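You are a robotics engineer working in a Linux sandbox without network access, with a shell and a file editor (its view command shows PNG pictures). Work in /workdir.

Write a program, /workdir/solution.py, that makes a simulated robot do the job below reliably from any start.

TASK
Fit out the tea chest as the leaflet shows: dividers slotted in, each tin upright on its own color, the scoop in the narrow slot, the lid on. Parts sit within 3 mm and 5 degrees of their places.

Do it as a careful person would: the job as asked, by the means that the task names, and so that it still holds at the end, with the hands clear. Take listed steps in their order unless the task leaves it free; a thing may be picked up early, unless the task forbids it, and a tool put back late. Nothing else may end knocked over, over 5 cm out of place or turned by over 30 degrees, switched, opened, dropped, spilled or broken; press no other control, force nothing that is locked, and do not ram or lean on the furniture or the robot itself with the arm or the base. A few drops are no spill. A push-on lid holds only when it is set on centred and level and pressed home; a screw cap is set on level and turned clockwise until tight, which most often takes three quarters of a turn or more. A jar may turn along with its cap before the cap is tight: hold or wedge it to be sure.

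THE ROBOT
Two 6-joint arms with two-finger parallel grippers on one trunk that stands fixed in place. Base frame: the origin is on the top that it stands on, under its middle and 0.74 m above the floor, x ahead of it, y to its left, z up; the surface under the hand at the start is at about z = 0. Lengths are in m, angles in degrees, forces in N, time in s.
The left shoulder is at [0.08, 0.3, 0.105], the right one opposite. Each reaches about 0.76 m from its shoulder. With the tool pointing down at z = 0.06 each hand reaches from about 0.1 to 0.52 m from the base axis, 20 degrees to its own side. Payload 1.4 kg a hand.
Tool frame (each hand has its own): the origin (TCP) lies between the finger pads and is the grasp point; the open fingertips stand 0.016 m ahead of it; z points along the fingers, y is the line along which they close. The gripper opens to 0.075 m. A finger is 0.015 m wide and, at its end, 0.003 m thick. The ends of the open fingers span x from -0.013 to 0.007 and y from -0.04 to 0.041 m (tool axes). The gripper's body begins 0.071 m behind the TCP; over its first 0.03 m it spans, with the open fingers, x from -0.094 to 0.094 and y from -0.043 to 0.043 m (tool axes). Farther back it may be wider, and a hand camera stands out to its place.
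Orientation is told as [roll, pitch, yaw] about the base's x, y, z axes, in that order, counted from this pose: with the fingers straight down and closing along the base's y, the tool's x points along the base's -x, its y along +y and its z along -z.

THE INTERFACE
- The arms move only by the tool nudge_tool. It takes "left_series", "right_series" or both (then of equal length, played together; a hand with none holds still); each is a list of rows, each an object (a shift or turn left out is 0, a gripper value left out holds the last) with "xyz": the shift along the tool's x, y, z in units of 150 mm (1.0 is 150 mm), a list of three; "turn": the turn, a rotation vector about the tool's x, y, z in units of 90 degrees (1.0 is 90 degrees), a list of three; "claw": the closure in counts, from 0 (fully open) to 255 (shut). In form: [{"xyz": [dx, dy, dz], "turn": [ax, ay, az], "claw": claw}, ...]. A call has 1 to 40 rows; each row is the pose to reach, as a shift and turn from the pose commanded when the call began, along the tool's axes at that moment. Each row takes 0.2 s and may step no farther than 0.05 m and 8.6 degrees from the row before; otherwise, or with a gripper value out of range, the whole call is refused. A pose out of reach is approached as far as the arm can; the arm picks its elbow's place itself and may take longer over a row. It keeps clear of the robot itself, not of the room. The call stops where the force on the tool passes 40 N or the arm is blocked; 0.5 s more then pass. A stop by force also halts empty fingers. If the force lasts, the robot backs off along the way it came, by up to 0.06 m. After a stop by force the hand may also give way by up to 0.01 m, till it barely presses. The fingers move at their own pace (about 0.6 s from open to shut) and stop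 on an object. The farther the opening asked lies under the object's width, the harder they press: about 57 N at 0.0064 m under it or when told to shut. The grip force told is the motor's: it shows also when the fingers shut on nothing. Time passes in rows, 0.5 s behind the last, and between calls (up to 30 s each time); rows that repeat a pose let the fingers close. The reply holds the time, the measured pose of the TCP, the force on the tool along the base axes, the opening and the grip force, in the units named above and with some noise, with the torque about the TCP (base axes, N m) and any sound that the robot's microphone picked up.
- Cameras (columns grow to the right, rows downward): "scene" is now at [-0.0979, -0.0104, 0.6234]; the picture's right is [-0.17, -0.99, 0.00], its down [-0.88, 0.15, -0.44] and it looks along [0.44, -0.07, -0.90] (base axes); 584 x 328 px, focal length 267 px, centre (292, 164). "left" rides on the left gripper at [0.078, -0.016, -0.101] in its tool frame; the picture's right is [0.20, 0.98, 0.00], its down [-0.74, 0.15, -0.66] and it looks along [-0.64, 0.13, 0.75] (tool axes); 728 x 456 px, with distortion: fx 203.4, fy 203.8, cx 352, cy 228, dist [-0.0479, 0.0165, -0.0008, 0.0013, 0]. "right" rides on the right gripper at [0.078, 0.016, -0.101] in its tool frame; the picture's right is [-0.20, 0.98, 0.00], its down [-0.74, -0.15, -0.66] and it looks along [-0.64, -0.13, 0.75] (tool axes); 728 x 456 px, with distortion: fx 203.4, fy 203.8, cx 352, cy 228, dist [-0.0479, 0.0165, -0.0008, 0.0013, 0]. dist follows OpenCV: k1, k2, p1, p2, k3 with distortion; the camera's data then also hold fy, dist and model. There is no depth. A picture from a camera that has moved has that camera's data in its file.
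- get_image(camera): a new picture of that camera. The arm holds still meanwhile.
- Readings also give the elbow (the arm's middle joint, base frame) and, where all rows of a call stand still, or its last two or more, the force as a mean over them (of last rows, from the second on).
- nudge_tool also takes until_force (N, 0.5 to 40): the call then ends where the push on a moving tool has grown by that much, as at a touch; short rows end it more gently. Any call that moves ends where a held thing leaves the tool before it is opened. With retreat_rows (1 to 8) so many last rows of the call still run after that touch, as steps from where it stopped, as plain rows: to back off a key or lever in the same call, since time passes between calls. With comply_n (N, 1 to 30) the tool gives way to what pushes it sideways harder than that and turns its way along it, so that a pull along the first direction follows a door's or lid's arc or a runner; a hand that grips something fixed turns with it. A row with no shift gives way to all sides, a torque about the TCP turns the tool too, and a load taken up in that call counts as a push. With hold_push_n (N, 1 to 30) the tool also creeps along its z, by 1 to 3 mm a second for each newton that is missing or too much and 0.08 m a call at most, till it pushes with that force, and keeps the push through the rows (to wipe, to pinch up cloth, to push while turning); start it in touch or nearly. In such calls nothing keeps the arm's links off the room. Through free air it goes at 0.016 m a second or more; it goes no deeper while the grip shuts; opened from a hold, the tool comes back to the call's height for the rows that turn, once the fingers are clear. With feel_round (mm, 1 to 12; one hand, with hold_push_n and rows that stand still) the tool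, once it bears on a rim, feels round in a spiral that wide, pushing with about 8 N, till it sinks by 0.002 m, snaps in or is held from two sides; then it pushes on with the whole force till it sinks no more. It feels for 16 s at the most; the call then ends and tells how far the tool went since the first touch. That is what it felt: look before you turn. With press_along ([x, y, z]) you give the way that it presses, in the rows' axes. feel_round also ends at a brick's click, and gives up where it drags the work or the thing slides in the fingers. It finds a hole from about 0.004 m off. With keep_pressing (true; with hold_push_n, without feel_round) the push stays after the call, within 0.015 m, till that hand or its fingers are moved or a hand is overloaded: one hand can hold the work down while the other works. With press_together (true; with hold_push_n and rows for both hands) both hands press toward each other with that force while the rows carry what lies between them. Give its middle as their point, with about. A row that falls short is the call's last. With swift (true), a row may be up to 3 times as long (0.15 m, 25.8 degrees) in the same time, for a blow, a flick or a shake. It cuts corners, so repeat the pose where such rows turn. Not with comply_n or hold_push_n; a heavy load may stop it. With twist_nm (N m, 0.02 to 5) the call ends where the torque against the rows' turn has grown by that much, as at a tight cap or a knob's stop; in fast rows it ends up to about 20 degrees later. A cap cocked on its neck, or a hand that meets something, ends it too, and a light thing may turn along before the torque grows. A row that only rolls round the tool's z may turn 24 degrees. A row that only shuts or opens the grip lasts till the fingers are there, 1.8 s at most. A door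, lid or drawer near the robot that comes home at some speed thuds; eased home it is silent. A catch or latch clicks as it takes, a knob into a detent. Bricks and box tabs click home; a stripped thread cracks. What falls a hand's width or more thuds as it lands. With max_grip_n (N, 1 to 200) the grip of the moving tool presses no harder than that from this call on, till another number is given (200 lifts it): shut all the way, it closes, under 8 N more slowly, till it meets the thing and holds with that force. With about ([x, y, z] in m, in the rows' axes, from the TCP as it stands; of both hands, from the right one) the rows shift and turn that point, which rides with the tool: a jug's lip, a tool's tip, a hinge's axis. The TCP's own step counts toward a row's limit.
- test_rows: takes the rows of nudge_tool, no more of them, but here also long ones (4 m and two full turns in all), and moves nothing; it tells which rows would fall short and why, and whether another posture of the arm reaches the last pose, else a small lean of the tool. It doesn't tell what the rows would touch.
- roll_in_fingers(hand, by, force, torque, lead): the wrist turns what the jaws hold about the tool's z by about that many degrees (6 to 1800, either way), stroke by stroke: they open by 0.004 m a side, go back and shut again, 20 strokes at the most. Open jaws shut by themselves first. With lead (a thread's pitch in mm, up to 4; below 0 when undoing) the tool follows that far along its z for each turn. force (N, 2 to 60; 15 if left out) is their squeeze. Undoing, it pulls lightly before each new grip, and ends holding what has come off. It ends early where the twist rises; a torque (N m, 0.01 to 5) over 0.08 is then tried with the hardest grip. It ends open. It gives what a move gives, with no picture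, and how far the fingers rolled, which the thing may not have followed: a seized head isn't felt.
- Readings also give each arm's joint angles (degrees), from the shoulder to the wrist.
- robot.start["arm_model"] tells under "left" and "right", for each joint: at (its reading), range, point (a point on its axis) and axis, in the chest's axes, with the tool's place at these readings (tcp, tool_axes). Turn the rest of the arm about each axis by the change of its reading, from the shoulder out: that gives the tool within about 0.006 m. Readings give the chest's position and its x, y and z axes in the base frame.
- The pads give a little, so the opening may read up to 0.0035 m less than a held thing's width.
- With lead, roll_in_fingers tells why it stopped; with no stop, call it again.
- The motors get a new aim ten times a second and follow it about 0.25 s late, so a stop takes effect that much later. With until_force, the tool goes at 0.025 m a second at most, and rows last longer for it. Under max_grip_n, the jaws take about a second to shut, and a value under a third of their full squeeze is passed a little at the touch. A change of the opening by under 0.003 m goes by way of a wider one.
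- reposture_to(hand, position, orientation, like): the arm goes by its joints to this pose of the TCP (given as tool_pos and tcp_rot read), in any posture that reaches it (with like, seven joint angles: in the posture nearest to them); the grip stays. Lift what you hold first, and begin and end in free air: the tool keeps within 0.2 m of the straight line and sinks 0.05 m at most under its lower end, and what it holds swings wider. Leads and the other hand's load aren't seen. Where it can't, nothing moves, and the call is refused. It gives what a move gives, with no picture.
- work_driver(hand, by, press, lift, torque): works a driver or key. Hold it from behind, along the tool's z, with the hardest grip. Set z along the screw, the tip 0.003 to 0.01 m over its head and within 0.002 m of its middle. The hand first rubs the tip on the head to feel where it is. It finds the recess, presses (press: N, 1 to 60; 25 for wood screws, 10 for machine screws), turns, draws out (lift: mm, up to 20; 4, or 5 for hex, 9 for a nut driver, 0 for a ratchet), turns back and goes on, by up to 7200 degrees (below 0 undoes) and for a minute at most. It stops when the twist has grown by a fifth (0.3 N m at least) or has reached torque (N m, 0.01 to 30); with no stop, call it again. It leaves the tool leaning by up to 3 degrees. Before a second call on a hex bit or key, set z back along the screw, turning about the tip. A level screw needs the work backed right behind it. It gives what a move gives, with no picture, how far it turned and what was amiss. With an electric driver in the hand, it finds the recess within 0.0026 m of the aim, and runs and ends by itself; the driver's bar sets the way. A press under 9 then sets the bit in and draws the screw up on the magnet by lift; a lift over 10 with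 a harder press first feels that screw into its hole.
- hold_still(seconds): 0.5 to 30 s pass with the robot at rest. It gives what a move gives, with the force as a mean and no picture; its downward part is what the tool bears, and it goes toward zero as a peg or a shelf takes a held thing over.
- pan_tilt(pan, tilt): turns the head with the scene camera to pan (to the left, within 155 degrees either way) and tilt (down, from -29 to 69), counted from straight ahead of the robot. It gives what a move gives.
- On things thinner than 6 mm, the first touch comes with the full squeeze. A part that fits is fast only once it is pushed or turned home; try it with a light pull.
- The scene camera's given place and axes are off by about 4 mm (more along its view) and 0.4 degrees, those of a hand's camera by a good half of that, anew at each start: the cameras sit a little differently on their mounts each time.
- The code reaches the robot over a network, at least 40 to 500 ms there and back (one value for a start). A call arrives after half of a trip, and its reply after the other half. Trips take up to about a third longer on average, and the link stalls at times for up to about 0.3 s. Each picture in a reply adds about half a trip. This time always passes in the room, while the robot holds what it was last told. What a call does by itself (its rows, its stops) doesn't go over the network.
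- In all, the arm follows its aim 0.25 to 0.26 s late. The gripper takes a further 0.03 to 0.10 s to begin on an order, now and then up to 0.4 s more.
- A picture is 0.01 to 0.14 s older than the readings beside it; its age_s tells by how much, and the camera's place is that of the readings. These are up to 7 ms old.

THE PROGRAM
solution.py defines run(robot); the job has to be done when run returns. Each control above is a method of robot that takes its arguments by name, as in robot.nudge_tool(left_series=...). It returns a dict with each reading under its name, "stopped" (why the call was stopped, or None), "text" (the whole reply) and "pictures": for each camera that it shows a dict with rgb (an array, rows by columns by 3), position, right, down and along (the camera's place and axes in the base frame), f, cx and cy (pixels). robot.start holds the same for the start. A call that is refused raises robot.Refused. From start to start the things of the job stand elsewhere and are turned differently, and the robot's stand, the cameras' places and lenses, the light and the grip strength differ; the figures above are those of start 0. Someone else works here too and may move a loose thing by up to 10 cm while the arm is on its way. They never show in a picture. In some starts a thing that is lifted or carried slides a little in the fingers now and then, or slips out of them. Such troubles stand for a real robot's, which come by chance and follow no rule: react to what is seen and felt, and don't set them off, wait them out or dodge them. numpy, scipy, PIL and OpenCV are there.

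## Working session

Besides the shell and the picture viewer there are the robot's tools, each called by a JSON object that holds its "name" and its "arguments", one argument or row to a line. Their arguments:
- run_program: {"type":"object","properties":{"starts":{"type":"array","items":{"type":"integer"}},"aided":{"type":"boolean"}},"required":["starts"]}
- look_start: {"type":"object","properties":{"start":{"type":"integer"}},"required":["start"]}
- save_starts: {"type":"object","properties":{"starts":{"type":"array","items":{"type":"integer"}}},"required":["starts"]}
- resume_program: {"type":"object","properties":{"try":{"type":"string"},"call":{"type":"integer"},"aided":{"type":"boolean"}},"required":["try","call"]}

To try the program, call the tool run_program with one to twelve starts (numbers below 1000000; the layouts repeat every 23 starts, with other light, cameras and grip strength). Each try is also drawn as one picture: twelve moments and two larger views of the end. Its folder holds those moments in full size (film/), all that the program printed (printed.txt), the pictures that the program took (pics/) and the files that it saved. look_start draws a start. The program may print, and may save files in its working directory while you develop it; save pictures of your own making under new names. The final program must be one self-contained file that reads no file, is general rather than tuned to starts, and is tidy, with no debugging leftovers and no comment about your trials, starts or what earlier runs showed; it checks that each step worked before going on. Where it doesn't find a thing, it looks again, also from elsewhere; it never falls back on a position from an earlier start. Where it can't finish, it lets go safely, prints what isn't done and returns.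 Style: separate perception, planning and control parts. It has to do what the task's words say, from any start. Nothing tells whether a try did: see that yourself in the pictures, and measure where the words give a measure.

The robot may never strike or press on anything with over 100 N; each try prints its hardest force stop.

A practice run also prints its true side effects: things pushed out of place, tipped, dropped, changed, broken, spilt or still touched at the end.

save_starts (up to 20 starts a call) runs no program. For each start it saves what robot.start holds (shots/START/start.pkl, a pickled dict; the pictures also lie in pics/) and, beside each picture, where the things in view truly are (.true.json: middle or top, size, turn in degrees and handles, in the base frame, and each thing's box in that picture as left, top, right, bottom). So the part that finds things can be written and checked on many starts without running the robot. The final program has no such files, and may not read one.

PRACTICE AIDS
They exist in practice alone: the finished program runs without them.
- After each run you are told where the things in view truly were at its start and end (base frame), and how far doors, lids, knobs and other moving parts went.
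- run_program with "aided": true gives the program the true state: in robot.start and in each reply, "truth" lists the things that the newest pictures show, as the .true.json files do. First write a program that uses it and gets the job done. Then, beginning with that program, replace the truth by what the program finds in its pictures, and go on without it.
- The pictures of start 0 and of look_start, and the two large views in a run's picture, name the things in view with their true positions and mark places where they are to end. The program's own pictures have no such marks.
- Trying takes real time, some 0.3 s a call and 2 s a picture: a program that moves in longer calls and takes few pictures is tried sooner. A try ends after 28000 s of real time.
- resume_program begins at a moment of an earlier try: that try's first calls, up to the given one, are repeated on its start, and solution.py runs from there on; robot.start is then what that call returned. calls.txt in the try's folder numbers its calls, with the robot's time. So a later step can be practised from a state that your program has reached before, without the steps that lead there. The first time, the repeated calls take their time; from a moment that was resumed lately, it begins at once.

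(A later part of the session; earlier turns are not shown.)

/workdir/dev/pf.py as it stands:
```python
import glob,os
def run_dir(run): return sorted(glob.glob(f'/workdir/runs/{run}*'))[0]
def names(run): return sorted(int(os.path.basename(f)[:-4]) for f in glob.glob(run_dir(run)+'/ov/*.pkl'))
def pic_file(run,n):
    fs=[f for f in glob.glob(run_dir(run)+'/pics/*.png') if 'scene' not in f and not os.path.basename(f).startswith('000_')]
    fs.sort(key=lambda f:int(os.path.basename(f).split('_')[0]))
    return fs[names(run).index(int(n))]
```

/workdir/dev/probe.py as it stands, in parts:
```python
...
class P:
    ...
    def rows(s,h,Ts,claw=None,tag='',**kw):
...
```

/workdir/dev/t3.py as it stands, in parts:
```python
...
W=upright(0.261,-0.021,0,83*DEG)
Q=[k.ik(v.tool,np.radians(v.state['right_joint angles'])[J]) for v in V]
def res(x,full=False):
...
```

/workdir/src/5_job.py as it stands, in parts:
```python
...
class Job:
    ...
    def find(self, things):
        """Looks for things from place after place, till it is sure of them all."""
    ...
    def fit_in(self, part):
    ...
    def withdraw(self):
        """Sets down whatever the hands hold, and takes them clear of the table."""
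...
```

```bash
cd /workdir; cat src/3_planning.py; cat dev/lib.py dev/harness.py
```

```text
# ======================================================================================
# Planning
# ======================================================================================

CLEAR_HEIGHT = 0.077      # over all loose things, wherever they stand
RELEASE = 0.004       # the fingers open by this much to let go in the chest
AWKWARD = 2.0      # the cost of a move from which a better one is sought

Leg = namedtuple("Leg", "side start end")
Grasp = namedtuple("Grasp", "cost tool")


class Linkage:
    """Kinematics of the left (side 1) or right (side -1) arm.  Its joints are the swing, the
    shoulder, the elbow, and the wrist's pitch, yaw and roll; arrays hold one posture a row."""

    UPPER, FORE, CRANK, LINK = 0.264, 0.25224, 13.76 * DEG, 0.074
    TIP = np.array([0.044, 0, 0.1664])

    def __init__(self, side):
        self.side = side
        self.base = np.array([0.06, 0.3 * side, 0.105])
        self.limits = np.radians([[-135, -80, 28, -88, -88, -118], [135, 110, 165, 88, 88, 118]])
        self.parked = self.aloft(128 * DEG * side)
        self.barred = []      # postures beyond which the robot wouldn't go

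    @staticmethod
    def aloft(swing):
        """A posture in which the arm can swing over everything on the table."""
        return np.r_[swing, np.radians([24, 54, 72, 0, 0])]

    def skeleton(self, joints):
        """The places of shoulder, elbow, wrist and the hand's root."""
        swing, shoulder, elbow, pitch = joints.T[:4, :, None]
        out = np.cos(swing) * X + np.sin(swing) * Y
        places = [self.base + 0.02 * out]
        for length, angle in ((self.UPPER, shoulder), (self.FORE, shoulder + elbow - self.CRANK),
                              (self.LINK, shoulder + elbow + pitch)):
            places.append(places[-1] + length * (np.sin(angle) * out + np.cos(angle) * Z))
        return places

    def tools(self, joints):
        wrist = np.column_stack([joints[:, 1:4].sum(1), joints[:, 4:]])
        rotation = (Rotation.from_euler("z", joints[:, :1]) * Rotation.from_euler("YXZ", wrist)).as_matrix()
        tools = np.tile(np.eye(4), (len(joints), 1, 1))
        tools[:, :3, :3] = rotation
        tools[:, :3, 3] = self.skeleton(joints)[3] + rotation @ self.TIP
        return tools

    def postures(self, tools):
        root = tools[:, :3, 3] - tools[:, :3, :3] @ self.TIP - self.base
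        swing = np.arctan2(root[:, 1], root[:, 0])
        wrist = turn(-swing[:, None] * Z) @ tools[:, :3, :3]
        slope = np.arctan2(wrist[:, 0, 2], wrist[:, 2, 2]) % (2 * np.pi)
        out = np.hypot(root[:, 0], root[:, 1]) - 0.02 - self.LINK * np.sin(slope)
        up = root[:, 2] - self.LINK * np.cos(slope)
        bend = np.arccos(np.clip((out ** 2 + up ** 2 - self.UPPER ** 2 - self.FORE ** 2)
                                 / (2 * self.UPPER * self.FORE), -1, 1))
        shoulder = np.arctan2(out, up) - np.arctan2(self.FORE * np.sin(bend),
                                                    self.UPPER + self.FORE * np.cos(bend))
        elbow = bend + self.CRANK
        return np.column_stack([swing, shoulder, elbow, slope - shoulder - elbow,
                                -np.arcsin(np.clip(wrist[:, 1, 2], -1, 1)),
                                np.arctan2(wrist[:, 1, 0], wrist[:, 1, 1])])

    def tool(self, joints):
        return self.tools(joints[None])[0]

    def posture(self, tool):
        return self.postures(tool[None])[0]

    def bodies(self, joints, opening):
        """The corner points of convex bodies that enclose the arm."""
        places = [self.base - 0.06 * Z] + [place[0] for place in self.skeleton(joints[None])]
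        ball = np.vstack([circle(0.044, 0, 8), circle(0.03, 0.034, 6), circle(0.03, -0.034, 6)])
        hand = finger_pieces(opening) + [corners(solid) for solid in (HAND_BODY, HAND_MOTOR, HAND_CAMERA)]
        return ([np.vstack([a + ball, b + ball]) for a, b in zip(places, places[1:])]
                + [carry(self.tool(joints), points) for points in hand])

    def leeway(self, joints):
        """How far the joints stay from the ends of their ranges."""
        return np.minimum(joints - self.limits[0], self.limits[1] - joints).min(-1)

    def raised(self, joints, height):
        """The posture with the tool that much higher, pitched outward if it has to be."""
        tools = np.tile(shifted(self.tool(joints), height * Z), (20, 1, 1))
        axis = np.sin(joints[0]) * X - np.cos(joints[0]) * Y
        tools[:, :3, :3] = turn(np.arange(20)[:, None] * 3 * DEG * axis) @ tools[:, :3, :3]
        options = self.postures(tools)
        fine = self.leeway(options) > min(5 * DEG, self.leeway(joints) - DEG)
        return options[fine.argmax()] if fine.any() else joints - [0, height / 0.5, 0, 0, 0, 0]


def distance_to(obstacles, points):
    """How far points are from the nearest block (up to 0.1).  An obstacle is a pose with blocks."""
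    flat = points.reshape(-1, 3)
    result = np.full(len(flat), 0.1)
    for frame, blocks in obstacles:
        local = carry(inverse(frame), flat)
        near = np.flatnonzero(((local > (blocks[:, :3] - blocks[:, 3:6]).min(0) - 0.07)
                               & (local < (blocks[:, :3] + blocks[:, 3:6]).max(0) + 0.07)).all(1))
        excess = np.abs(local[near, None] - blocks[:, :3]) - blocks[:, 3:6]
        flank = excess[..., :2] + blocks[:, 6:]
        flank = np.linalg.norm(np.maximum(flank, 0), axis=-1) + np.minimum(flank.max(-1), 0) - blocks[:, 6]
        gap = np.hypot(np.maximum(flank, 0), np.maximum(excess[..., 2], 0))
        gap += np.minimum(np.maximum(flank, excess[..., 2]), 0)
        result[near] = np.minimum(result[near], gap.min(1))
    return result.reshape(points.shape[:-1])


def spread_over(tools, points):
    """Points of the tool frame at each of several tool poses."""
    return points @ tools[:, :3, :3].transpose(0, 2, 1) + tools[:, None, :3, 3]


def distance_to_line(start, end, points):
    """For each row, how near its points come to the line between its two ends."""
    way, points = (end - start)[:, None], points - start[:, None]
    shares = np.clip((points * way).sum(2) / (way * way).sum(2), 0, 1)
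    return np.linalg.norm(points - shares[..., None] * way, axis=2).min(1)


def clearances(linkage, joints, opening, obstacles, load=None):
    """For each posture, the free room round the fingers and round the rest of the arm.  A load
    (points in the tool frame) counts with the fingers."""
    tools, obstacles = linkage.tools(joints), obstacles + TRUNK
    shoulder, elbow, wrist, root = linkage.skeleton(joints)
    fingers, body = spread_over(tools, finger_points(opening)), spread_over(tools, HAND_POINTS)
    forearm = np.stack([*np.linspace(elbow, wrist, 9), root], 1)
    rooms = [distance_to(obstacles, body).min(1), body[..., 2].min(1) - 0.02,
             distance_to(obstacles, forearm).min(1) - ARM_RADIUS,
             distance_to_line(shoulder, elbow, body) - ARM_RADIUS,
             3 * (distance_to_line(shoulder, elbow, fingers) - KEEP_OFF),
             3 * distance_to(KEEP_OUT, np.hstack([fingers, body])).min(1)]
    if load is not None:
        fingers = np.hstack([fingers, spread_over(tools, load)])
    return distance_to(obstacles, fingers).min(1), np.min(rooms, 0)


def grasp_options(linkage, frame, turns, grips, opening, rise, obstacles):
    """For each grip, the cheapest way to hold a part at a pose and to come and go from above.
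    The part looks the same after each of the turns.  A way that can't be taken costs infinity."""
    tools = np.array([frame @ upright(yaw=yaw) for yaw in turns])[:, None] @ grips
    low = tools.reshape(-1, 4, 4)
    high = low.copy()
    high[:, 2, 3] += rise
    joints = linkage.postures(np.vstack([low, high])).reshape(2, -1, 6)
    leeway = linkage.leeway(joints).min(0)
    cost = np.full(len(low), np.inf)
    fine = np.flatnonzero(leeway > 2.5 * DEG)
    if len(fine):
        fingers, body = (room.reshape(2, -1).min(0) for room in
                         clearances(linkage, joints[:, fine].reshape(-1, 6), opening, obstacles))
        cost[fine] = np.where((fingers < -0.0015) | (body < 0.003), np.inf,
                              4 * ramp(leeway[fine], 11 * DEG, 2.5 * DEG) ** 2
                              + 6 * ramp(fingers, 0.008, 0) ** 2 + 5 * ramp(body, 0.03, 0) ** 2
                              + 0.1 * joints[0, fine, 5] ** 2 + 0.5 * joints[0, fine, 4] ** 2
                              + ramp(joints[0, fine, 2], 60 * DEG, 30 * DEG))
    for posture in linkage.barred:
        cost += 4 * ramp(np.abs(joints - posture).max(2).min(0), 14 * DEG, 4 * DEG)
    cost = cost.reshape(len(turns), len(grips))
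    return [Grasp(cost[best, i], tools[best, i]) for i, best in enumerate(cost.argmin(0))]


def thinned(items, count):
    return items[::max(1, len(items) // count)]


class Planner:
    """Chooses arms, grips and paths among the things of a workplace."""

    def __init__(self, workplace, linkages, is_bare):
        self.workplace, self.linkages, self.is_bare = workplace, linkages, is_bare

    def is_hemmed_in(self, part):
        return part in self.workplace.chest.contents and isinstance(part, (Tin, Scoop))

    def opening(self, part):
        """How wide the fingers come to a part where it now stands."""
        return part.width + RELEASE if self.is_hemmed_in(part) else part.opening

    def table_options(self, side, part, frame, grips, turns=None):
        """The ways to take a part from, or set it down at, a place."""
        return grasp_options(self.linkages[side], frame, turns or part.turns, grips,
                             self.opening(part), part.rise, self.workplace.obstacles(part))

    def seat_options(self, side, part, grips):
        """The ways to set a part into its place in the chest.  A hand that leans far has a poor view,
        and a divider needs leeway to be slanted."""
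        linkage, rise = self.linkages[side], part.depth + 0.012
        options = grasp_options(linkage, self.workplace.chest.pose @ part.seat, part.turns, grips,
                                part.width + RELEASE, rise, self.workplace.obstacles(part))
        costs, tools = map(np.array, zip(*options))
        costs += 6 * ramp(-np.arcsin(tools[:, 2, 0]), 16 * DEG, 36 * DEG)
        if isinstance(part, Divider):
            slanted = upright(z=rise) @ tools @ pose(turn(0.01 / part.half_length * Y))
            costs += 2.5 * ramp(linkage.leeway(linkage.postures(slanted)), 16 * DEG, 0)
        return [Grasp(*option) for option in zip(costs, tools)]

    def righting_options(self, side, fallen, grips):
        """The ways to stand a fallen tin up on the table."""
        options = [self.table_options(side, fallen.tin, spot, inverse(LYING) @ grips)
                   for spot in thinned(self.free_spots(fallen.tin), 15)]
        return [min(column, key=lambda option: option.cost) for column in zip(*options)]

    def free_spots(self, part, left_end=0.2):
        """Places where a part can be set down, the roomiest first."""
        obstacles, spots = self.workplace.obstacles(part) + TRUNK, []
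        for x, y, _ in grid(np.arange(0.12, 0.47, 0.04), np.arange(-0.42, left_end, 0.04), [0]):
            for yaw in [0] if isinstance(part, Tin) else np.radians(range(0, 360 // len(part.turns), 30)):
                outline = part.outline(upright(x, y, 0, yaw))
                room = distance_to(obstacles, outline).min()
                if room > 0.02 and self.is_bare(outline * [1, 1, 0]):
                    spots.append((min(room, 0.05) - 0.03 * np.hypot(x - 0.28, y), upright(x, y, 0, yaw)))
        return [spot for _, spot in sorted(spots, key=lambda entry: -entry[0])]

    @staticmethod
    def best_leg(costs, starts, ends):
        """The least cost of a move between two sets of options, with its arm and both tool poses."""
        cost, side, i = min((starts[side][i].cost + ends[side][i].cost + costs[i], side, i)
                            for side in starts for i in range(len(costs)))
        return cost, side, starts[side][i].tool, ends[side][i].tool

    def next_leg(self, part, holder=None, held=None):
        """The next move of a part, which the arm on one side may already hold: to the chest (its
        end is then None), or first to a tool pose over the table, to be taken anew from there."""
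        finish = self.righting_options if isinstance(part, FallenTin) else self.seat_options
        if holder is None:
            grips, costs = part.grips, part.grip_costs
            starts = {side: self.table_options(side, part, part.pose, grips) for side in self.linkages}
        else:
            grips, costs, starts = inverse(held)[None], [0], {holder: [Grasp(0, None)]}
        ends = {side: finish(side, part, part.grips) for side in self.linkages}
        least, side, start, _ = self.best_leg(costs, starts,
                                              ends if holder is None else {holder: finish(holder, part, grips)})
        leg = Leg(side, start, None)
        floor = min(option.cost for options in ends.values() for option in options) + part.relay_cost
        if least > floor + (AWKWARD if holder is None else 2 * AWKWARD):
            for spot in thinned(self.free_spots(part), 60):
                first, side, start, end = self.best_leg(costs, starts, {
                    side: self.table_options(side, part, spot, grips) for side in starts})
                if first + floor < least:
                    here = {side: self.table_options(side, part, spot, part.grips) for side in self.linkages}
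                    cost = first + self.best_leg(part.grip_costs, here, ends)[0] + part.relay_cost
                    if cost < least:
                        least, leg = cost, Leg(side, start, end)
                    if least < floor + AWKWARD:
                        break
        print("  plan", part.name, leg.side, "relay" if leg.end is not None else "", round(least, 2))  #DBG
        if not np.isfinite(least):
            raise Setback(f"no arm can bring the {part.name} to its place")
        return leg

    def resting_place(self, side, part, held):
        """A tool pose at which a held part can be left on the table."""
        spots = self.free_spots(part, max(0.2, self.workplace.left_end - 0.05))
        best = min((self.table_options(side, part, spot, inverse(held)[None])[0] for spot in spots),
                   key=lambda option: option.cost, default=Grasp(np.inf, None))
        if not np.isfinite(best.cost):
            raise Setback(f"there is no room to set the {part.name} down")
        return best.tool

    def is_clear(self, side, joints, opening, load=None, skip=None):
        linkage = self.linkages[side]
        room = clearances(linkage, joints[None], opening, self.workplace.obstacles(skip), load)
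        return linkage.leeway(joints) > 2 * DEG and np.min(room) > 0.012

    def detours(self, linkage, start, goal):
        """Chains of postures from start to goal, each with its cost: ever higher and more arched,
        with the swing keeping pace with the other joints, leading them or trailing them."""
        for height, arch in ((0, 0), (0.025, 0), (0.05, 0), (0.05, 8), (0.08, 0), (0.08, 10),
                             (0.12, 10), (0.12, 22), (0.16, 30)):
            a, b = (linkage.raised(end, height) if height else end for end in (start, goal))
            for swings in ((0.25, 0.75), (0.9, 1.0), (0.0, 0.1))[:3 if height > 0.03 else 1]:
                between = a + np.column_stack([swings, np.outer([0.25, 0.75], np.ones(5))]) * (b - a)
                between[:, 1] -= arch * DEG
                yield 0.01 * height + 0.0001 * arch, [start, a, *between, b, goal]

    def path(self, side, start, goal, opening, load=None, skip=None):
        """Postures that lead from start to goal, no higher than it takes to stay clear."""
        linkage, obstacles = self.linkages[side], self.workplace.obstacles(skip)
        if linkage.leeway(goal) < -2 * DEG:
            raise Setback("a place is out of the arm's reach")
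        low = np.vstack([finger_points(opening)[:16], HAND_POINTS, np.zeros((0, 3)) if load is None else load])
        options = []
        tried = []  #DBG
        for cost, chain in self.detours(linkage, start, goal):
            joints = paced(linkage, chain, 0.012)
            tools = linkage.tools(joints)
            room = np.minimum(*clearances(linkage, joints, opening, obstacles, load))
            heights = spread_over(tools, low)[..., 2].min(1)
            wanted_room, wanted_height = 0.022, CLEAR_HEIGHT
            for end in (0, -1):
                way = tools[:, :3, 3] - tools[end, :3, 3]
                wanted_room = np.minimum(wanted_room, room[end] - 0.002 + 0.3 * np.linalg.norm(way, axis=1))
                wanted_height = np.minimum(wanted_height, heights[end] - 0.008 + 2 * np.hypot(*way.T[:2]))
            lack = max(0, (wanted_room - room).max(), 0.2 * (wanted_height - heights).max())
            lack += linkage.leeway(joints).min() < 0 or joints[:, 1].min() < min(-35 * DEG, start[1], goal[1])
            options.append((lack + cost, joints))
            tried.append(round(lack * 1000))  #DBG
            if not lack:
                break
        print("  path merit", tried, np.degrees(start).round(), np.degrees(goal).round()) if lack else None  #DBG
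        return min(options, key=lambda option: option[0])[1]


def paced(linkage, postures, stride):
    """Postures along a chain of postures, a stride apart or less, that start and end gently."""
    postures = np.asarray(postures)
    marks = np.linspace(0, len(postures) - 1, max(80, 4 * len(postures)))
    dense = np.column_stack([np.interp(marks, np.arange(len(postures)), joint) for joint in postures.T])
    travel = np.linalg.norm(np.diff(linkage.tools(dense)[:, :3, 3], axis=0), axis=1) / stride
    change = np.diff(dense, axis=0)
    turning = np.abs(np.column_stack([change[:, 0], change[:, 1:4].sum(1), change[:, 4:]])).sum(1) / (8 * DEG)
    effort = np.r_[0, np.cumsum(np.max([travel, turning, np.abs(change).max(1) / (8 * DEG)], 0) + 1e-9)]
    steps = np.r_[0, 0.5, np.ones(max(0, int(np.ceil(effort[-1] - 1)))), 0.5]
    shares = np.cumsum(steps) / steps.sum()
    return np.column_stack([np.interp(shares * effort[-1], effort, joint) for joint in dense.T])
"""dev: load the src parts as one module namespace"""
import glob, sys, types, pickle, json
sys.path.insert(0,'/workdir/dev')
def source(): return ''.join(l for f in sorted(glob.glob('/workdir/src/*.py')) for l in open(f) if '#DBG' not in l)
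_ns={}
for _f in sorted(glob.glob('/workdir/src/*.py')): exec(compile(open(_f).read(),_f,'exec'),globals())
from harness import load
from pf import pic_file, names, run_dir
np.set_printoptions(precision=3,suppress=True,linewidth=200)
def read_pose(r,h): return pose(Rotation.from_euler('xyz',r[h+'_tcp_rot'],degrees=True).as_matrix()@TOOL_DOWN,r[h+'_tool_pos'])
def true_pose(t): return upright(t['centre'][0],t['centre'][1],t['foot_top_z'][0],t['yaw']*DEG)
def run_views(d):
    L=load(d); fs=[f for f in sorted(glob.glob(d+'/pics/*.png'),key=lambda f:int(f.split('/')[-1].split('_')[0])) if not f.split('/')[-1].startswith('000_')]
    out=[]; last=None; i=0
    for n,name,kw,r in L:
        if name=='note': continue
        if 'left_tool_pos' in r: last=r
        if name=='get_image':
            c=kw['camera']; p=dict(r['pictures'][c]); p['rgb']=cv2.imread(fs[i])[:,:,::-1].copy(); v=View(p); v.name=fs[i].split('/')[-1][:-4]; v.cam=c; v.state=last; v.truth=r.get('truth'); v.pic=p; v.n=n
            if c!='scene': v.tool=read_pose(last,c); v.block_hand(v.tool,last[c+'_width'])
            out.append(v); i+=1
    return out
def overlay(v,items,scale=2,crop=None,blocked=None,gamma=1.0):
    im=(255*(v.pic['rgb'][:,:,::-1]/255.)**gamma).astype(np.uint8); im=cv2.resize(im,None,fx=scale,fy=scale,interpolation=cv2.INTER_CUBIC)
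    b=v.blocked if blocked is None else blocked
    cs,_=cv2.findContours(cv2.resize(b,im.shape[1::-1],interpolation=cv2.INTER_NEAREST),cv2.RETR_LIST,cv2.CHAIN_APPROX_SIMPLE); cv2.drawContours(im,cs,-1,(255,128,0),1)
    allp=[]
    for shape,T in items:
        e=shape.edges[~hidden_by(shape.solids,shape.edges[:,:3],carry(inverse(T),v.pose[:3,3]))]; e=np.vstack([e,lump_outlines(v,shape,T)]); e=e[v.shows(carry(T,e[:,:3]),b)]
        if not len(e): continue
        f,n,c=match_edges(v,e,T,1.5); u=v.pixels(carry(T,e[:,:3])); r=((u-f)*n).sum(1); allp.append(u)
        for p,x,k in zip(u,r,c):
            x0,y0=((p+0.5)*scale-0.5).round().astype(int); cv2.circle(im,(int(x0),int(y0)),1+(scale>3),(0,255,0) if abs(x)<0.7 and k>0.03 else (0,0,255),-1)
    if crop and allp:
        u=np.vstack(allp); c=(u.min(0)+u.max(0))/2; x0=int(np.clip(c[0]-crop[0]/2,0,v.size[0]-crop[0])*scale); y0=int(np.clip(c[1]-crop[1]/2,0,v.size[1]-crop[1])*scale); im=im[y0:y0+int(crop[1]*scale),x0:x0+int(crop[0]*scale)]
    elif crop: im=im[:int(crop[1]*scale),:int(crop[0]*scale)]
    im=im[::-1,::-1].copy() if v.cam!='scene' else im.copy()
    cv2.putText(im,v.name,(4,14),0,0.5,(0,255,255)); return im
def tile(ims,cols,out):
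    ims=list(ims)
    while len(ims)%cols: ims.append(np.zeros_like(ims[0]))
    cv2.imwrite(out,np.vstack([np.hstack(ims[i:i+cols]) for i in range(0,len(ims),cols)]))
def shot(i,c):
    s=pickle.load(open(f'/workdir/shots/{i}/start.pkl','rb')); v=View(s['pictures'][c]); v.pic=s['pictures'][c]; v.cam=c; v.name=f'{i}{c}'; v.state=s
    v.truth=json.load(open(f'/workdir/shots/{i}/pics/000_{c}.true.json'))['things']
    if c!='scene': v.tool=read_pose(s,c)
    return v
def multi(v,shape,guess,spread,n=12,seed=0,**kw):
    rng=np.random.default_rng(seed); best=None
    for k in range(n):
        f=fit_shape(v,shape,guess,spread,start=rng.normal(size=6)*np.array(spread)*0.6*(k>0),**kw)
        if best is None or f.points>best.points: best=f
    return best
def all_things(i):
    out=[]
    for c in ('scene','left','right'):
        for t in json.load(open(f'/workdir/shots/{i}/pics/000_{c}.true.json'))['things']:
            if not any(u['name']==t['name'] and u['centre']==t['centre'] for u in out): out.append(t)
    return out
def fill_truth(w,things):
    names={'tea chest':w.chest,'tea scoop':w.scoop,'tea chest lid':w.lid}
    for t in w.tins: names[t.name.replace(' tin',' tea tin')]=t
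    for t in things:
        if t['name'] in names: names[t['name']].move_to(true_pose(t))
        if t['name']=='long divider': w.rest.move_to(true_pose(t)@inverse(upright(0,REST_PITCH,REST_TOP)))
        if t['name']=='leaflet' and abs(t['centre'][1])<0.4 and not w.leaflets: w.leaflets=[Leaflet()]; w.leaflets[0].pose=upright(t['centre'][0]-0.0965,t['centre'][1])

def replay(run,n):
    """eyes, arm, view as they were when hand picture n was taken"""
    d=run_dir(run)
    eyes,side,p=pickle.load(open(f'{d}/ov/{n:03d}.pkl','rb')); arm=eyes.arms[side]
    p['rgb']=cv2.imread(pic_file(run,n))[:,:,::-1].copy()
    for a,b in zip(eyes.workplace.parts,Workplace().parts):
        for k,x in b.__dict__.items():
            if k not in('pose','contents','measured','refuted'): setattr(a,k,x)
    for a in eyes.arms.values():
        c=a.calibration
        for L in (c.nominal,c.linkage):
            for k,x in Linkage(a.side).__dict__.items(): L.__dict__.setdefault(k,x)
        if len(c.state)==9:
            k=[0,1,2,3,4,5,12,13,14]; st=np.zeros(15); st[k]=c.state; D=Calibration(a.side).doubt; D[np.ix_(k,k)]=c.doubt; c.state,c.doubt=st,D
    w=eyes.workplace
    for a in (w.chest,w.rest,*w.parts): a.__dict__.setdefault('measured',None)
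    v=View(p); v.pic=p; v.cam=arm.name; v.name=f'{run}:{n}'; v.items=[]; v.pose=arm.tool@eyes.mounts[side]; v.block_hand(arm.tool,arm.width)
    return eyes,arm,v
import pickle, time, numpy as np
class Spy:
    """Wraps the robot and records every call."""
    def __init__(s,robot):
        s._r=robot; s.start=robot.start; s.Refused=robot.Refused
        s._f=open('log.pkl','wb'); s._n=0; s._dump('start',{},robot.start)
    def _dump(s,name,kw,r):
        r=dict(r); r['pictures']={c:{k:v for k,v in p.items() if k!='rgb'} for c,p in r.get('pictures',{}).items()}
        pickle.dump((s._n,name,kw,r),s._f); s._f.flush()
    def note(s,tag,data):
        pickle.dump((s._n,'note',tag,data),s._f); s._f.flush()
    def __getattr__(s,name):
        f=getattr(s._r,name)
        def g(**kw):
            s._n+=1
            if s._n>620: raise RuntimeError('dev cap')
            r=f(**kw); s._dump(name,kw,r)
            for l in r.get('text','').split('\n'):
                if any(w in l.lower() for w in ('sound','heard','stopped','reach','left the')): print(f'  !! {s._n}',l[:200])
            return r
        return g
def load(d):
    out=[]
    with open(d+'/log.pkl','rb') as f:
        while True:
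            try: out.append(pickle.load(f))
            except EOFError: return out
```

```bash
cd /workdir/dev; cat > exp_drop.py <<'EOF'
"""practice only: opens the fingers in mid-carry, to try the recovery"""
from lib import *
import lib
def inject(job,spy,kinds,seed,times=1):
    rng=np.random.default_rng(seed); done={}; state={'carry':False}
    plain=spy.nudge_tool
    def nudge_tool(**kw):
        a=next(a for a in job.arms.values() if a.name+'_series' in kw); rows=kw[a.name+'_series']
        if isinstance(a.part,kinds) and done.get(a.part.name,0)<times and len(rows)>12 and state['carry']:
            done[a.part.name]=done.get(a.part.name,0)+1
            k=int(rng.integers(2,max(3,len(rows)-9))); n=len(rows); rows=[dict(r) for r in rows[:k+4]]
            rows[k]['claw']=int(255*(1-(a.part.width+0.008)/0.075)); rows[k+3]['claw']=255
            r=plain(**{a.name+'_series':rows}); r['stopped']='injected drop'
            print('  INJECT',a.part.name,'row',k,'of',n,r[a.name+'_tool_pos']); return r
        return plain(**kw)
    spy.nudge_tool=nudge_tool
    f0=Arm.follow
    def follow(self,*a,**k):
        state['carry']=True
        try: return f0(self,*a,**k)
        finally: state['carry']=False
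    Arm.follow=follow
def seed_of(robot): return int(abs(robot.start['left_tool_pos'][0]*1e6+robot.start['right_joint angles'][3]*10))
def tins(robot):
    job=Job(robot); w=job.workplace
    inject(job,robot,(Tin,),seed_of(robot))
    job.find([job.chest,w.lid,w.rest,*w.tins,w.scoop])
    for t in w.tins:
        print('==',t.name)
        try: job.fit_in(t)
        except Setback as e: print('Stopped',e); job.withdraw()
    job.withdraw()
EOF
cat ../solution.py; cat sm.sh
```

```text
import sys; sys.path.insert(0,'/workdir/dev')
import debug, exp_drop
def run(robot): debug.go(robot, exp_drop.tins)
#!/bin/bash
# summary of runs: sm.sh 037
for d in /workdir/runs/$1*; do echo "--- $(basename $d)"; awk '/^==/{p=$2" "$3} /SETBACK|Stopped|Trace|Error|!!|While|MOVED|blind|touch|path merit/{print "   ",p,":",substr($0,1,110)} /PLACED/{s=$0; gsub(/[\[\]]/," ",s); split(s,a," "); o=o sprintf(" %.1f",sqrt(a[2]^2+a[3]^2))} /relay/{r++} /real time/{t=$3} END{print "   placed:",o,"| relays",r,"| real",t}' $d/trace.txt | uniq -c | head -${2:-14}; done
```

{"name": "run_program", "arguments": {
  "starts": [184,185,189]
}}

```text
start 184: the program ran to its end; ended at 764 s after 304 calls; force stops 0; side effects: none; picture: runs/046_start184/film.png
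truly, at the start (base frame, m): tea chest middle [0.235, -0.176, 0.023], turned 91.0 degrees; long divider middle [0.226, -0.417, 0.027], turned -87.0 degrees; short divider middle [0.19, -0.419, 0.027], turned -87.0 degrees; short divider middle [0.154, -0.421, 0.027], turned -87.0 degrees; red tea tin middle [0.317, -0.002, 0.03], turned -50.0 degrees; green tea tin middle [0.071, 0.092, 0.03], turned -37.0 degrees; blue tea tin middle [0.302, 0.17, 0.03], turned -17.0 degrees; yellow tea tin middle [0.427, 0.166, 0.03], turned 22.0 degrees; purple tea tin middle [0.067, -0.091, 0.03], turned 161.0 degrees; black tea tin middle [0.403, -0.082, 0.03], turned 121.0 degrees; tea scoop middle [0.215, 0.107, 0.009], turned 108.0 degrees; tea chest lid middle [0.37, -0.385, 0.032], turned -90.0 degrees; large tier middle [0.37, 0.37, 0.017], turned -90.0 degrees; small tier middle [0.205, 0.36, 0.017], turned -90.0 degrees; leaflet middle [0.569, -0.13, 0.133], turned -90.0 degrees; medium tier middle [0.39, 0.535, 0.017], turned -90.0 degrees
truly, at the end (base frame, m): tea chest middle [0.235, -0.176, 0.023], turned 91.0 degrees; long divider middle [0.226, -0.417, 0.027], turned -87.0 degrees; short divider middle [0.19, -0.419, 0.027], turned -87.0 degrees; short divider middle [0.154, -0.421, 0.027], turned -87.0 degrees; red tea tin middle [0.184, -0.233, 0.038], turned -77.0 degrees; green tea tin middle [0.185, -0.175, 0.038], turned 67.0 degrees; blue tea tin middle [0.453, 0.058, 0.023], turned -2.0 degrees; yellow tea tin middle [0.242, -0.232, 0.038], turned -104.0 degrees; purple tea tin middle [0.241, -0.175, 0.038], turned 108.0 degrees; black tea tin middle [0.24, -0.119, 0.038], turned 167.0 degrees; tea scoop middle [0.182, 0.098, 0.009], turned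 83.0 degrees; tea chest lid middle [0.37, -0.385, 0.032], turned -90.0 degrees

start 185: the program ran to its end; ended at 1645 s after 620 calls; force stops 0; side effects: tc purple is still touched; picture: runs/046_start185/film.png
truly, at the start (base frame, m): tea chest middle [0.378, 0.193, 0.023], turned -163.0 degrees; long divider middle [0.2, -0.03, 0.027], turned -83.0 degrees; short divider middle [0.164, -0.035, 0.027], turned -83.0 degrees; short divider middle [0.128, -0.039, 0.027], turned -83.0 degrees; red tea tin middle [0.193, 0.261, 0.03], turned -175.0 degrees; green tea tin middle [0.379, 0.578, 0.03], turned 77.0 degrees; blue tea tin middle [0.342, 0.44, 0.03], turned -100.0 degrees; yellow tea tin middle [0.599, 0.603, 0.03], turned -95.0 degrees; purple tea tin middle [0.218, 0.432, 0.03], turned -173.0 degrees; black tea tin middle [0.439, 0.371, 0.03], turned 112.0 degrees; tea scoop middle [0.134, 0.517, 0.009], turned 4.0 degrees; tea chest lid middle [0.491, -0.091, 0.032], turned -90.0 degrees; candelabra arm middle [0.349, -0.416, 0.051], turned 0.0 degrees; candelabra arm middle [0.349, -0.463, 0.051], turned 0.0 degrees; small tier middle [0.255, 0.71, 0.017], turned -90.0 degrees; candelabra arm middle [0.349, -0.51, 0.051], turned 0.0 degrees
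truly, at the end (base frame, m): tea chest middle [0.378, 0.192, 0.023], turned -163.0 degrees; long divider middle [0.2, -0.03, 0.027], turned -83.0 degrees; short divider middle [0.164, -0.035, 0.027], turned -83.0 degrees; short divider middle [0.128, -0.039, 0.027], turned -83.0 degrees; red tea tin middle [0.325, 0.171, 0.031], turned -162.0 degrees; green tea tin middle [0.393, 0.145, 0.038], turned -9.0 degrees; blue tea tin middle [0.498, 0.214, 0.026], turned -163.0 degrees; purple tea tin middle [0.375, 0.199, 0.038], turned 92.0 degrees; black tea tin middle [0.419, 0.261, 0.065], turned 137.0 degrees; tea scoop middle [0.134, 0.517, 0.009], turned 4.0 degrees; tea chest lid middle [0.491, -0.091, 0.032], turned -90.0 degrees; leaflet middle [0.612, 0.245, 0.133], turned -91.0 degrees; divider rest middle [0.164, -0.035, 0.01], turned -83.0 degrees

start 189: the program ran to its end; ended at 1775 s after 620 calls; force stops 0; side effects: none; picture: runs/046_start189/film.png
truly, at the start (base frame, m): tea chest middle [0.275, 0.008, 0.023], turned 172.0 degrees; long divider middle [0.246, -0.233, 0.027], turned -98.0 degrees; short divider middle [0.21, -0.228, 0.027], turned -98.0 degrees; short divider middle [0.175, -0.223, 0.027], turned -98.0 degrees; red tea tin middle [0.404, 0.284, 0.03], turned 77.0 degrees; green tea tin middle [0.496, 0.354, 0.03], turned 1.0 degrees; blue tea tin middle [0.437, -0.026, 0.03], turned 153.0 degrees; yellow tea tin middle [0.527, 0.282, 0.03], turned -6.0 degrees; purple tea tin middle [0.356, 0.181, 0.03], turned -25.0 degrees; black tea tin middle [0.158, 0.183, 0.03], turned 100.0 degrees; tea scoop middle [0.25, 0.207, 0.009], turned -71.0 degrees; tea chest lid middle [0.406, -0.251, 0.032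], turned -89.0 degrees; divider rest middle [0.21, -0.228, 0.01], turned -98.0 degrees; large tier middle [0.42, 0.52, 0.017], turned -90.0 degrees; small tier middle [0.255, 0.51, 0.017], turned -90.0 degrees; candelabra arm middle [0.349, -0.616, 0.051], turned 0.0 degrees
truly, at the end (base frame, m): tea chest middle [0.275, 0.008, 0.023], turned 172.0 degrees; long divider middle [0.246, -0.233, 0.027], turned -98.0 degrees; short divider middle [0.21, -0.228, 0.027], turned -98.0 degrees; short divider middle [0.175, -0.223, 0.027], turned -98.0 degrees; red tea tin middle [0.404, 0.284, 0.03], turned 77.0 degrees; green tea tin middle [0.496, 0.354, 0.03], turned 1.0 degrees; blue tea tin middle [0.288, -0.043, 0.031], turned -88.0 degrees; yellow tea tin middle [0.527, 0.282, 0.03], turned -6.0 degrees; purple tea tin middle [0.356, 0.181, 0.03], turned -25.0 degrees; black tea tin middle [0.158, 0.183, 0.03], turned 100.0 degrees; tea scoop middle [0.25, 0.207, 0.009], turned -71.0 degrees; tea chest lid middle [0.406, -0.251, 0.032], turned -89.0 degrees; candelabra arm middle [0.349, -0.663, 0.051], turned 0.0 degrees; candelabra arm middle [0.349, -0.616, 0.051], turned 0.0 degrees; arm holder middle [0.34, -0.71, 0.03], turned -90.0 degrees; candelabra arm middle [0.349, -0.71, 0.051], turned 0.0 degrees
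```

```bash
cd /workdir/runs; for s in 184 185 189; do echo "---- $s"; grep -nE "^==|INJECT|SETBACK|Stopped|Trace|Error|PLACED|plan |find " 046_start$s/trace.txt | cut -c1-130 | head -70; done
```

```text
---- 184
1:  find 006 {'che': np.float64(1.53), 'lid': np.float64(1.64), 'div': np.float64(1.64), 'blu': np.float64(1.36), 'gre': np.float6
2:== blue tin
3:  plan blue tin 1  1.33
7:  width 0.0454 held vs plan [-1.6  0.3 -0.1] [ 0.1 -0.  -0. ] [-27.   1. 117.  50.   1.   3.]
8:  plan blue tin 1  1.71
11:  INJECT blue tin row 8 of 22 [0.2375, -0.0595, 0.1683]
12:  SETBACK the left arm was stopped: injected drop
13:  plan blue tin -1  0.57
19:  SETBACK the blue tin isn't where it was
20:  find 032 {'blu': np.float64(1.37)}
21:  plan blue tin 1  2.85
26:  SETBACK the blue tin has fallen over
27:  plan fallen blue tin -1  inf
28:  SETBACK no arm can bring the fallen blue tin to its place
29:  plan fallen blue tin -1  inf
30:  SETBACK no arm can bring the fallen blue tin to its place
31:  plan fallen blue tin -1  inf
32:  SETBACK no arm can bring the fallen blue tin to its place
33:  plan fallen blue tin -1  inf
34:  SETBACK no arm can bring the fallen blue tin to its place
35:  plan fallen blue tin -1  inf
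36:  SETBACK no arm can bring the fallen blue tin to its place
37:  plan fallen blue tin -1  inf
38:  SETBACK no arm can bring the fallen blue tin to its place
39:  plan fallen blue tin -1  inf
40:  SETBACK no arm can bring the fallen blue tin to its place
41:  plan fallen blue tin -1  inf
42:  SETBACK no arm can bring the fallen blue tin to its place
43:  plan fallen blue tin -1  inf
44:  SETBACK no arm can bring the fallen blue tin to its place
45:  plan fallen blue tin -1  inf
46:  SETBACK no arm can bring the fallen blue tin to its place
47:  plan fallen blue tin -1  inf
48:  SETBACK no arm can bring the fallen blue tin to its place
49:  plan fallen blue tin -1  inf
50:  SETBACK no arm can bring the fallen blue tin to its place
51:  plan fallen blue tin -1  inf
52:  SETBACK no arm can bring the fallen blue tin to its place
53:  plan fallen blue tin -1  inf
54:  SETBACK no arm can bring the fallen blue tin to its place
55:  plan fallen blue tin -1  inf
56:  SETBACK no arm can bring the fallen blue tin to its place
57:  plan fallen blue tin -1  inf
58:  SETBACK no arm can bring the fallen blue tin to its place
59:Stopped no arm can bring the fallen blue tin to its place
60:== green tin
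61:  plan green tin -1  0.25
66:  plan green tin -1  1.19
72:  width 0.0454 held vs plan [-1.4 -0.2  1. ] [ 0.4  0.4 -0.1] [ 84.  30.  85.  66. -12.  82.]
73:  plan green tin -1  0.31
76:  INJECT green tin row 11 of 35 [0.1104, -0.0674, 0.1521]
77:  SETBACK the right arm was stopped: injected drop
78:  plan green tin -1  0.03
84:  SETBACK the green tin has fallen over
85:  plan fallen green tin 1  8.72
89:  width 0.0454 held vs plan [-2.6  0.9  2.1] [ 0.2 -0.2  0.5] [-61. -31. 154.  25.  31.  40.]
90:  plan fallen green tin 1  2.42
91:  plan green tin 1 relay 5.04
94:  plan green tin -1  0.06
97:  plan green tin -1  0.11
101:  width 0.0456 held vs plan [ 0.  -0.2  2.1] [ 0.4  0.  -0.5] [76. 28. 84. 62.  1.  3.]
102:  plan green tin -1  0.03
126:  PLACED [-0.14 -1.78  0.  ] [ 0.03  0.01 -0.01]
127:== red tin
128:  plan red tin -1  1.31
133:  width 0.0454 held vs plan [ 0.3 -0.   1. ] [ 0.4  0.1 -0.1] [48. 35. 75. 65. -0.  3.]
134:  plan red tin -1  0.56
137:  INJECT red tin row 4 of 20 [0.2531, -0.1532, 0.2002]
138:  SETBACK the right arm was stopped: injected drop
139:  plan red tin -1  0.92
---- 185
1:  find 006 {'che': np.float64(1.64), 'lid': np.float64(1.7), 'div': np.float64(1.3), 'blu': np.float64(1.45), 'gre': np.float64(
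2:  find 012 {}
3:== blue tin
4:  plan blue tin 1  0.56
9:  width 0.0454 held vs plan [-1.6  0.1 -0.6] [-0.5 -0.1  0.1] [ 26.  17. 100.  58.  -0.  -4.]
10:  plan blue tin 1  0.73
12:  INJECT blue tin row 8 of 22 [0.3671, 0.1748, 0.1854]
13:  SETBACK the left arm was stopped: injected drop
14:  plan blue tin 1  0.59
20:  SETBACK the blue tin isn't where it was
21:  find 029 {'blu': np.float64(1.13)}
22:  plan blue tin 1  4.4
28:  SETBACK the blue tin has fallen over
29:  plan fallen blue tin -1  inf
30:  SETBACK no arm can bring the fallen blue tin to its place
31:  plan fallen blue tin -1  inf
32:  SETBACK no arm can bring the fallen blue tin to its place
33:  plan fallen blue tin -1  inf
34:  SETBACK no arm can bring the fallen blue tin to its place
35:  plan fallen blue tin -1  inf
36:  SETBACK no arm can bring the fallen blue tin to its place
37:  plan fallen blue tin -1  inf
38:  SETBACK no arm can bring the fallen blue tin to its place
39:  plan fallen blue tin -1  inf
40:  SETBACK no arm can bring the fallen blue tin to its place
41:  plan fallen blue tin -1  inf
42:  SETBACK no arm can bring the fallen blue tin to its place
43:  plan fallen blue tin -1  inf
44:  SETBACK no arm can bring the fallen blue tin to its place
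45:  plan fallen blue tin -1  inf
46:  SETBACK no arm can bring the fallen blue tin to its place
47:  plan fallen blue tin -1  inf
48:  SETBACK no arm can bring the fallen blue tin to its place
49:  plan fallen blue tin -1  inf
50:  SETBACK no arm can bring the fallen blue tin to its place
51:  plan fallen blue tin -1  inf
52:  SETBACK no arm can bring the fallen blue tin to its place
53:  plan fallen blue tin -1  inf
54:  SETBACK no arm can bring the fallen blue tin to its place
55:  plan fallen blue tin -1  inf
56:  SETBACK no arm can bring the fallen blue tin to its place
57:  plan fallen blue tin -1  inf
58:  SETBACK no arm can bring the fallen blue tin to its place
59:  plan fallen blue tin -1  inf
60:  SETBACK no arm can bring the fallen blue tin to its place
61:Stopped no arm can bring the fallen blue tin to its place
62:== green tin
63:  plan green tin 1  0.26
67:  width 0.0454 held vs plan [-0.4  0.4  1.5] [-0.   0.5 -0.2] [40. 35. 72. 61. -1. -5.]
68:  plan green tin 1  0.0
71:  INJECT green tin row 8 of 26 [0.4574, 0.3061, 0.179]
72:  SETBACK the left arm was stopped: injected drop
73:  plan green tin 1  0.37
77:  plan green tin 1  1.45
81:  width 0.0454 held vs plan [-0.2  0.4  1. ] [ 0.   0.  -0.1] [17. 37. 69. 56.  6. 17.]
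82:  plan green tin 1  0.61
86:  SETBACK the left arm was stopped: stopped in row 7 (left hand): the held thing left the tool; the commanded pose is now the m
87:  plan green tin 1  2.86
91:  plan green tin 1  0.33
95:  width 0.0454 held vs plan [0.3 0.2 0.3] [ 0.2  0.4 -0.2] [ 17.  37.  70.  65.  -8. -44.]
96:  plan green tin 1  0.01
115:  PLACED [-0.   -0.19 -0.29] [-0.12 -0.08  0.02]
116:== red tin
117:  plan red tin 1  0.45
122:  width 0.0454 held vs plan [-0.4  0.4 -0.9] [ 0.3 -0.3 -0.4] [-13. -28. 140.  60.  -8. -42.]
123:  plan red tin 1  0.45
125:  INJECT red tin row 8 of 19 [0.4451, 0.1646, 0.1629]
126:  SETBACK the left arm was stopped: injected drop
127:  plan red tin 1  3.05
133:  SETBACK the red tin isn't where it was
---- 189
1:  find 006 {'che': np.float64(1.65), 'lid': np.float64(1.77), 'div': np.float64(1.61), 'blu': np.float64(1.43), 'gre': np.float6
2:== blue tin
3:  plan blue tin -1  1.8
12:  width 0.0451 held vs plan [ 1.7 -0.2 -0.1] [0.2 0.5 0. ] [  47.   40.   69.   68.   12. -104.]
13:  plan blue tin -1  0.75
15:  INJECT blue tin row 7 of 20 [0.2321, -0.0191, 0.2023]
16:  SETBACK the right arm was stopped: injected drop
17:  plan blue tin 1  0.52
23:  SETBACK the blue tin isn't where it was
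24:  find 032 {'blu': 0.77}
25:  find 038 {'blu': 0.77}
26:  find 040 {'blu': 0.77}
27:  find 042 {'blu': 0.77}
28:  find 044 {'blu': 0.77}
29:  find 048 {'blu': 0.77}
30:  find 050 {'blu': 0.77}
31:  find 052 {'blu': 0.77}
32:  find 054 {'blu': 0.77}
33:  find 058 {'blu': 0.77}
34:  find 060 {'blu': 0.77}
35:  find 062 {'blu': 0.77}
36:  find 064 {'blu': 0.77}
37:  find 068 {'blu': 0.77}
38:  find 070 {'blu': 0.77}
39:  find 072 {'blu': 0.77}
40:  find 074 {'blu': 0.77}
41:  SETBACK the blue tin can't be found
42:  find 078 {'blu': 0.77}
43:  find 084 {'blu': 0.77}
44:  find 086 {'blu': 0.77}
45:  find 088 {'blu': 0.77}
46:  find 090 {'blu': 0.77}
47:  find 094 {'blu': 0.77}
48:  find 096 {'blu': 0.77}
49:  find 098 {'blu': 0.77}
50:  find 100 {'blu': 0.77}
51:  find 104 {'blu': 0.77}
52:  find 106 {'blu': 0.77}
53:  find 108 {'blu': 0.77}
54:  find 110 {'blu': 0.77}
55:  find 114 {'blu': 0.77}
56:  find 116 {'blu': 0.77}
57:  find 118 {'blu': 0.77}
58:  find 120 {'blu': 0.77}
59:  SETBACK the blue tin can't be found
60:  find 124 {'blu': 0.77}
61:  find 130 {'blu': 0.77}
62:  find 132 {'blu': 0.77}
63:  find 134 {'blu': 0.77}
64:  find 136 {'blu': 0.77}
65:  find 140 {'blu': 0.77}
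66:  find 142 {'blu': 0.77}
67:  find 144 {'blu': 0.77}
68:  find 146 {'blu': 0.77}
69:  find 150 {'blu': 0.77}
70:  find 152 {'blu': 0.77}
71:  find 154 {'blu': 0.77}
72:  find 156 {'blu': 0.77}
73:  find 160 {'blu': 0.77}
74:  find 162 {'blu': 0.77}
75:  find 164 {'blu': 0.77}
76:  find 166 {'blu': 0.77}
77:  SETBACK the blue tin can't be found
78:  find 170 {'blu': 0.77}
79:  find 176 {'blu': 0.77}
80:  find 178 {'blu': 0.77}
81:  find 180 {'blu': 0.77}
82:  find 182 {'blu': 0.77}
83:  find 186 {'blu': 0.77}
84:  find 188 {'blu': 0.77}
```

View /workdir/runs/046_start184/film.png

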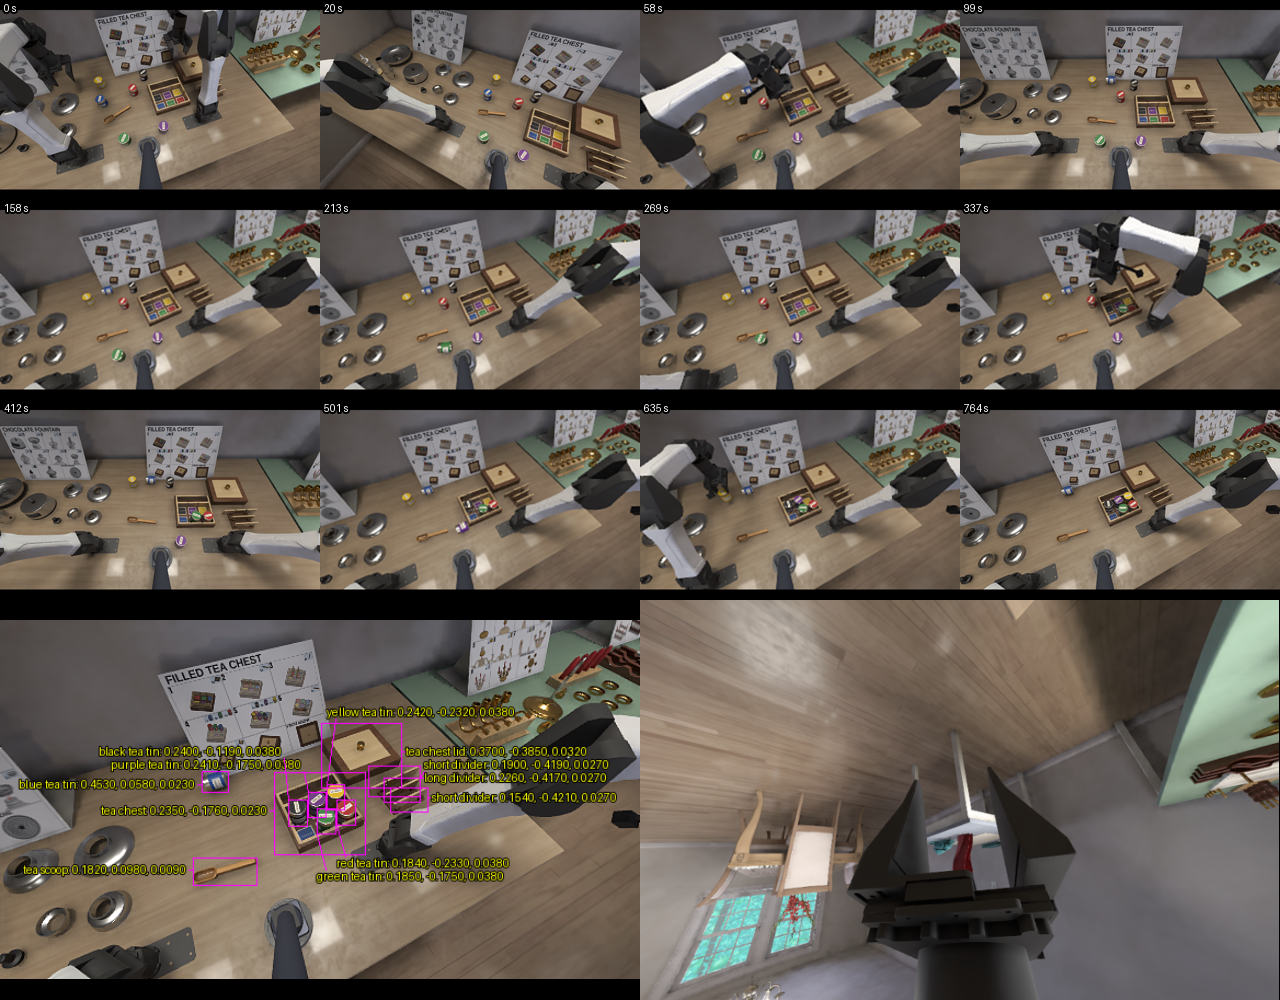

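```bash
cd /workdir; cp dev/wrapper.py solution.py; cat solution.py; cp -r src /tmp/src_bak12; cat dev/t22.py
```

```text
import sys; sys.path.insert(0,'/workdir/dev')
import debug
def run(robot): debug.go(robot)
from lib import *
import time
class A: pass
rows=[]
for d in sorted(glob.glob('/workdir/runs/009_*')+glob.glob('/workdir/runs/010_*')):
    i=int(d.split('start')[1])%23; vs=run_views(d)
    truth=Workplace(); fill_truth(truth,all_things(i))
    w=Workplace(); e=Eyes.__new__(Eyes); e.workplace=w; e.arms={}
    for s,h in((1,'left'),(-1,'right')):
        a=A(); a.linkage=Linkage(s); a.joints=a.linkage.posture(read_pose(vs[0].state,h)); a.width=.075; a.part=None; e.arms[s]=a
    for v in vs: e.block_robot(v)
    e.find_leaflets(vs[0]); out=[]
    for th,tr in zip([w.chest,w.lid,w.rest,*w.tins,w.scoop],[truth.chest,truth.lid,truth.rest,*truth.tins,truth.scoop]):
        for k,v in enumerate(vs):
            for s,T in e.sightings(v,th,count=5):
                per={Lid:np.pi/2,Tin:1e-6}.get(type(th),2*np.pi); dy=yaw_of(T)-yaw_of(tr.pose)
                near=np.linalg.norm(T[:2,3]-tr.pose[:2,3])<0.03; ok=near and abs((dy+per/2)%per-per/2)<0.3
                f=fit_shape(v,th.shape,T,[0.004,0.004,0.0005,.2*DEG,.2*DEG,4*DEG],(3,2,1.5))
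                rows.append((i,th.name,k,ok,near,s,f.support,f.points,T[:2,3]))
        th.move_to(tr.pose)
    print(i,end=' ',flush=True)
pickle.dump(rows,open('/tmp/t22.pkl','wb'))
```

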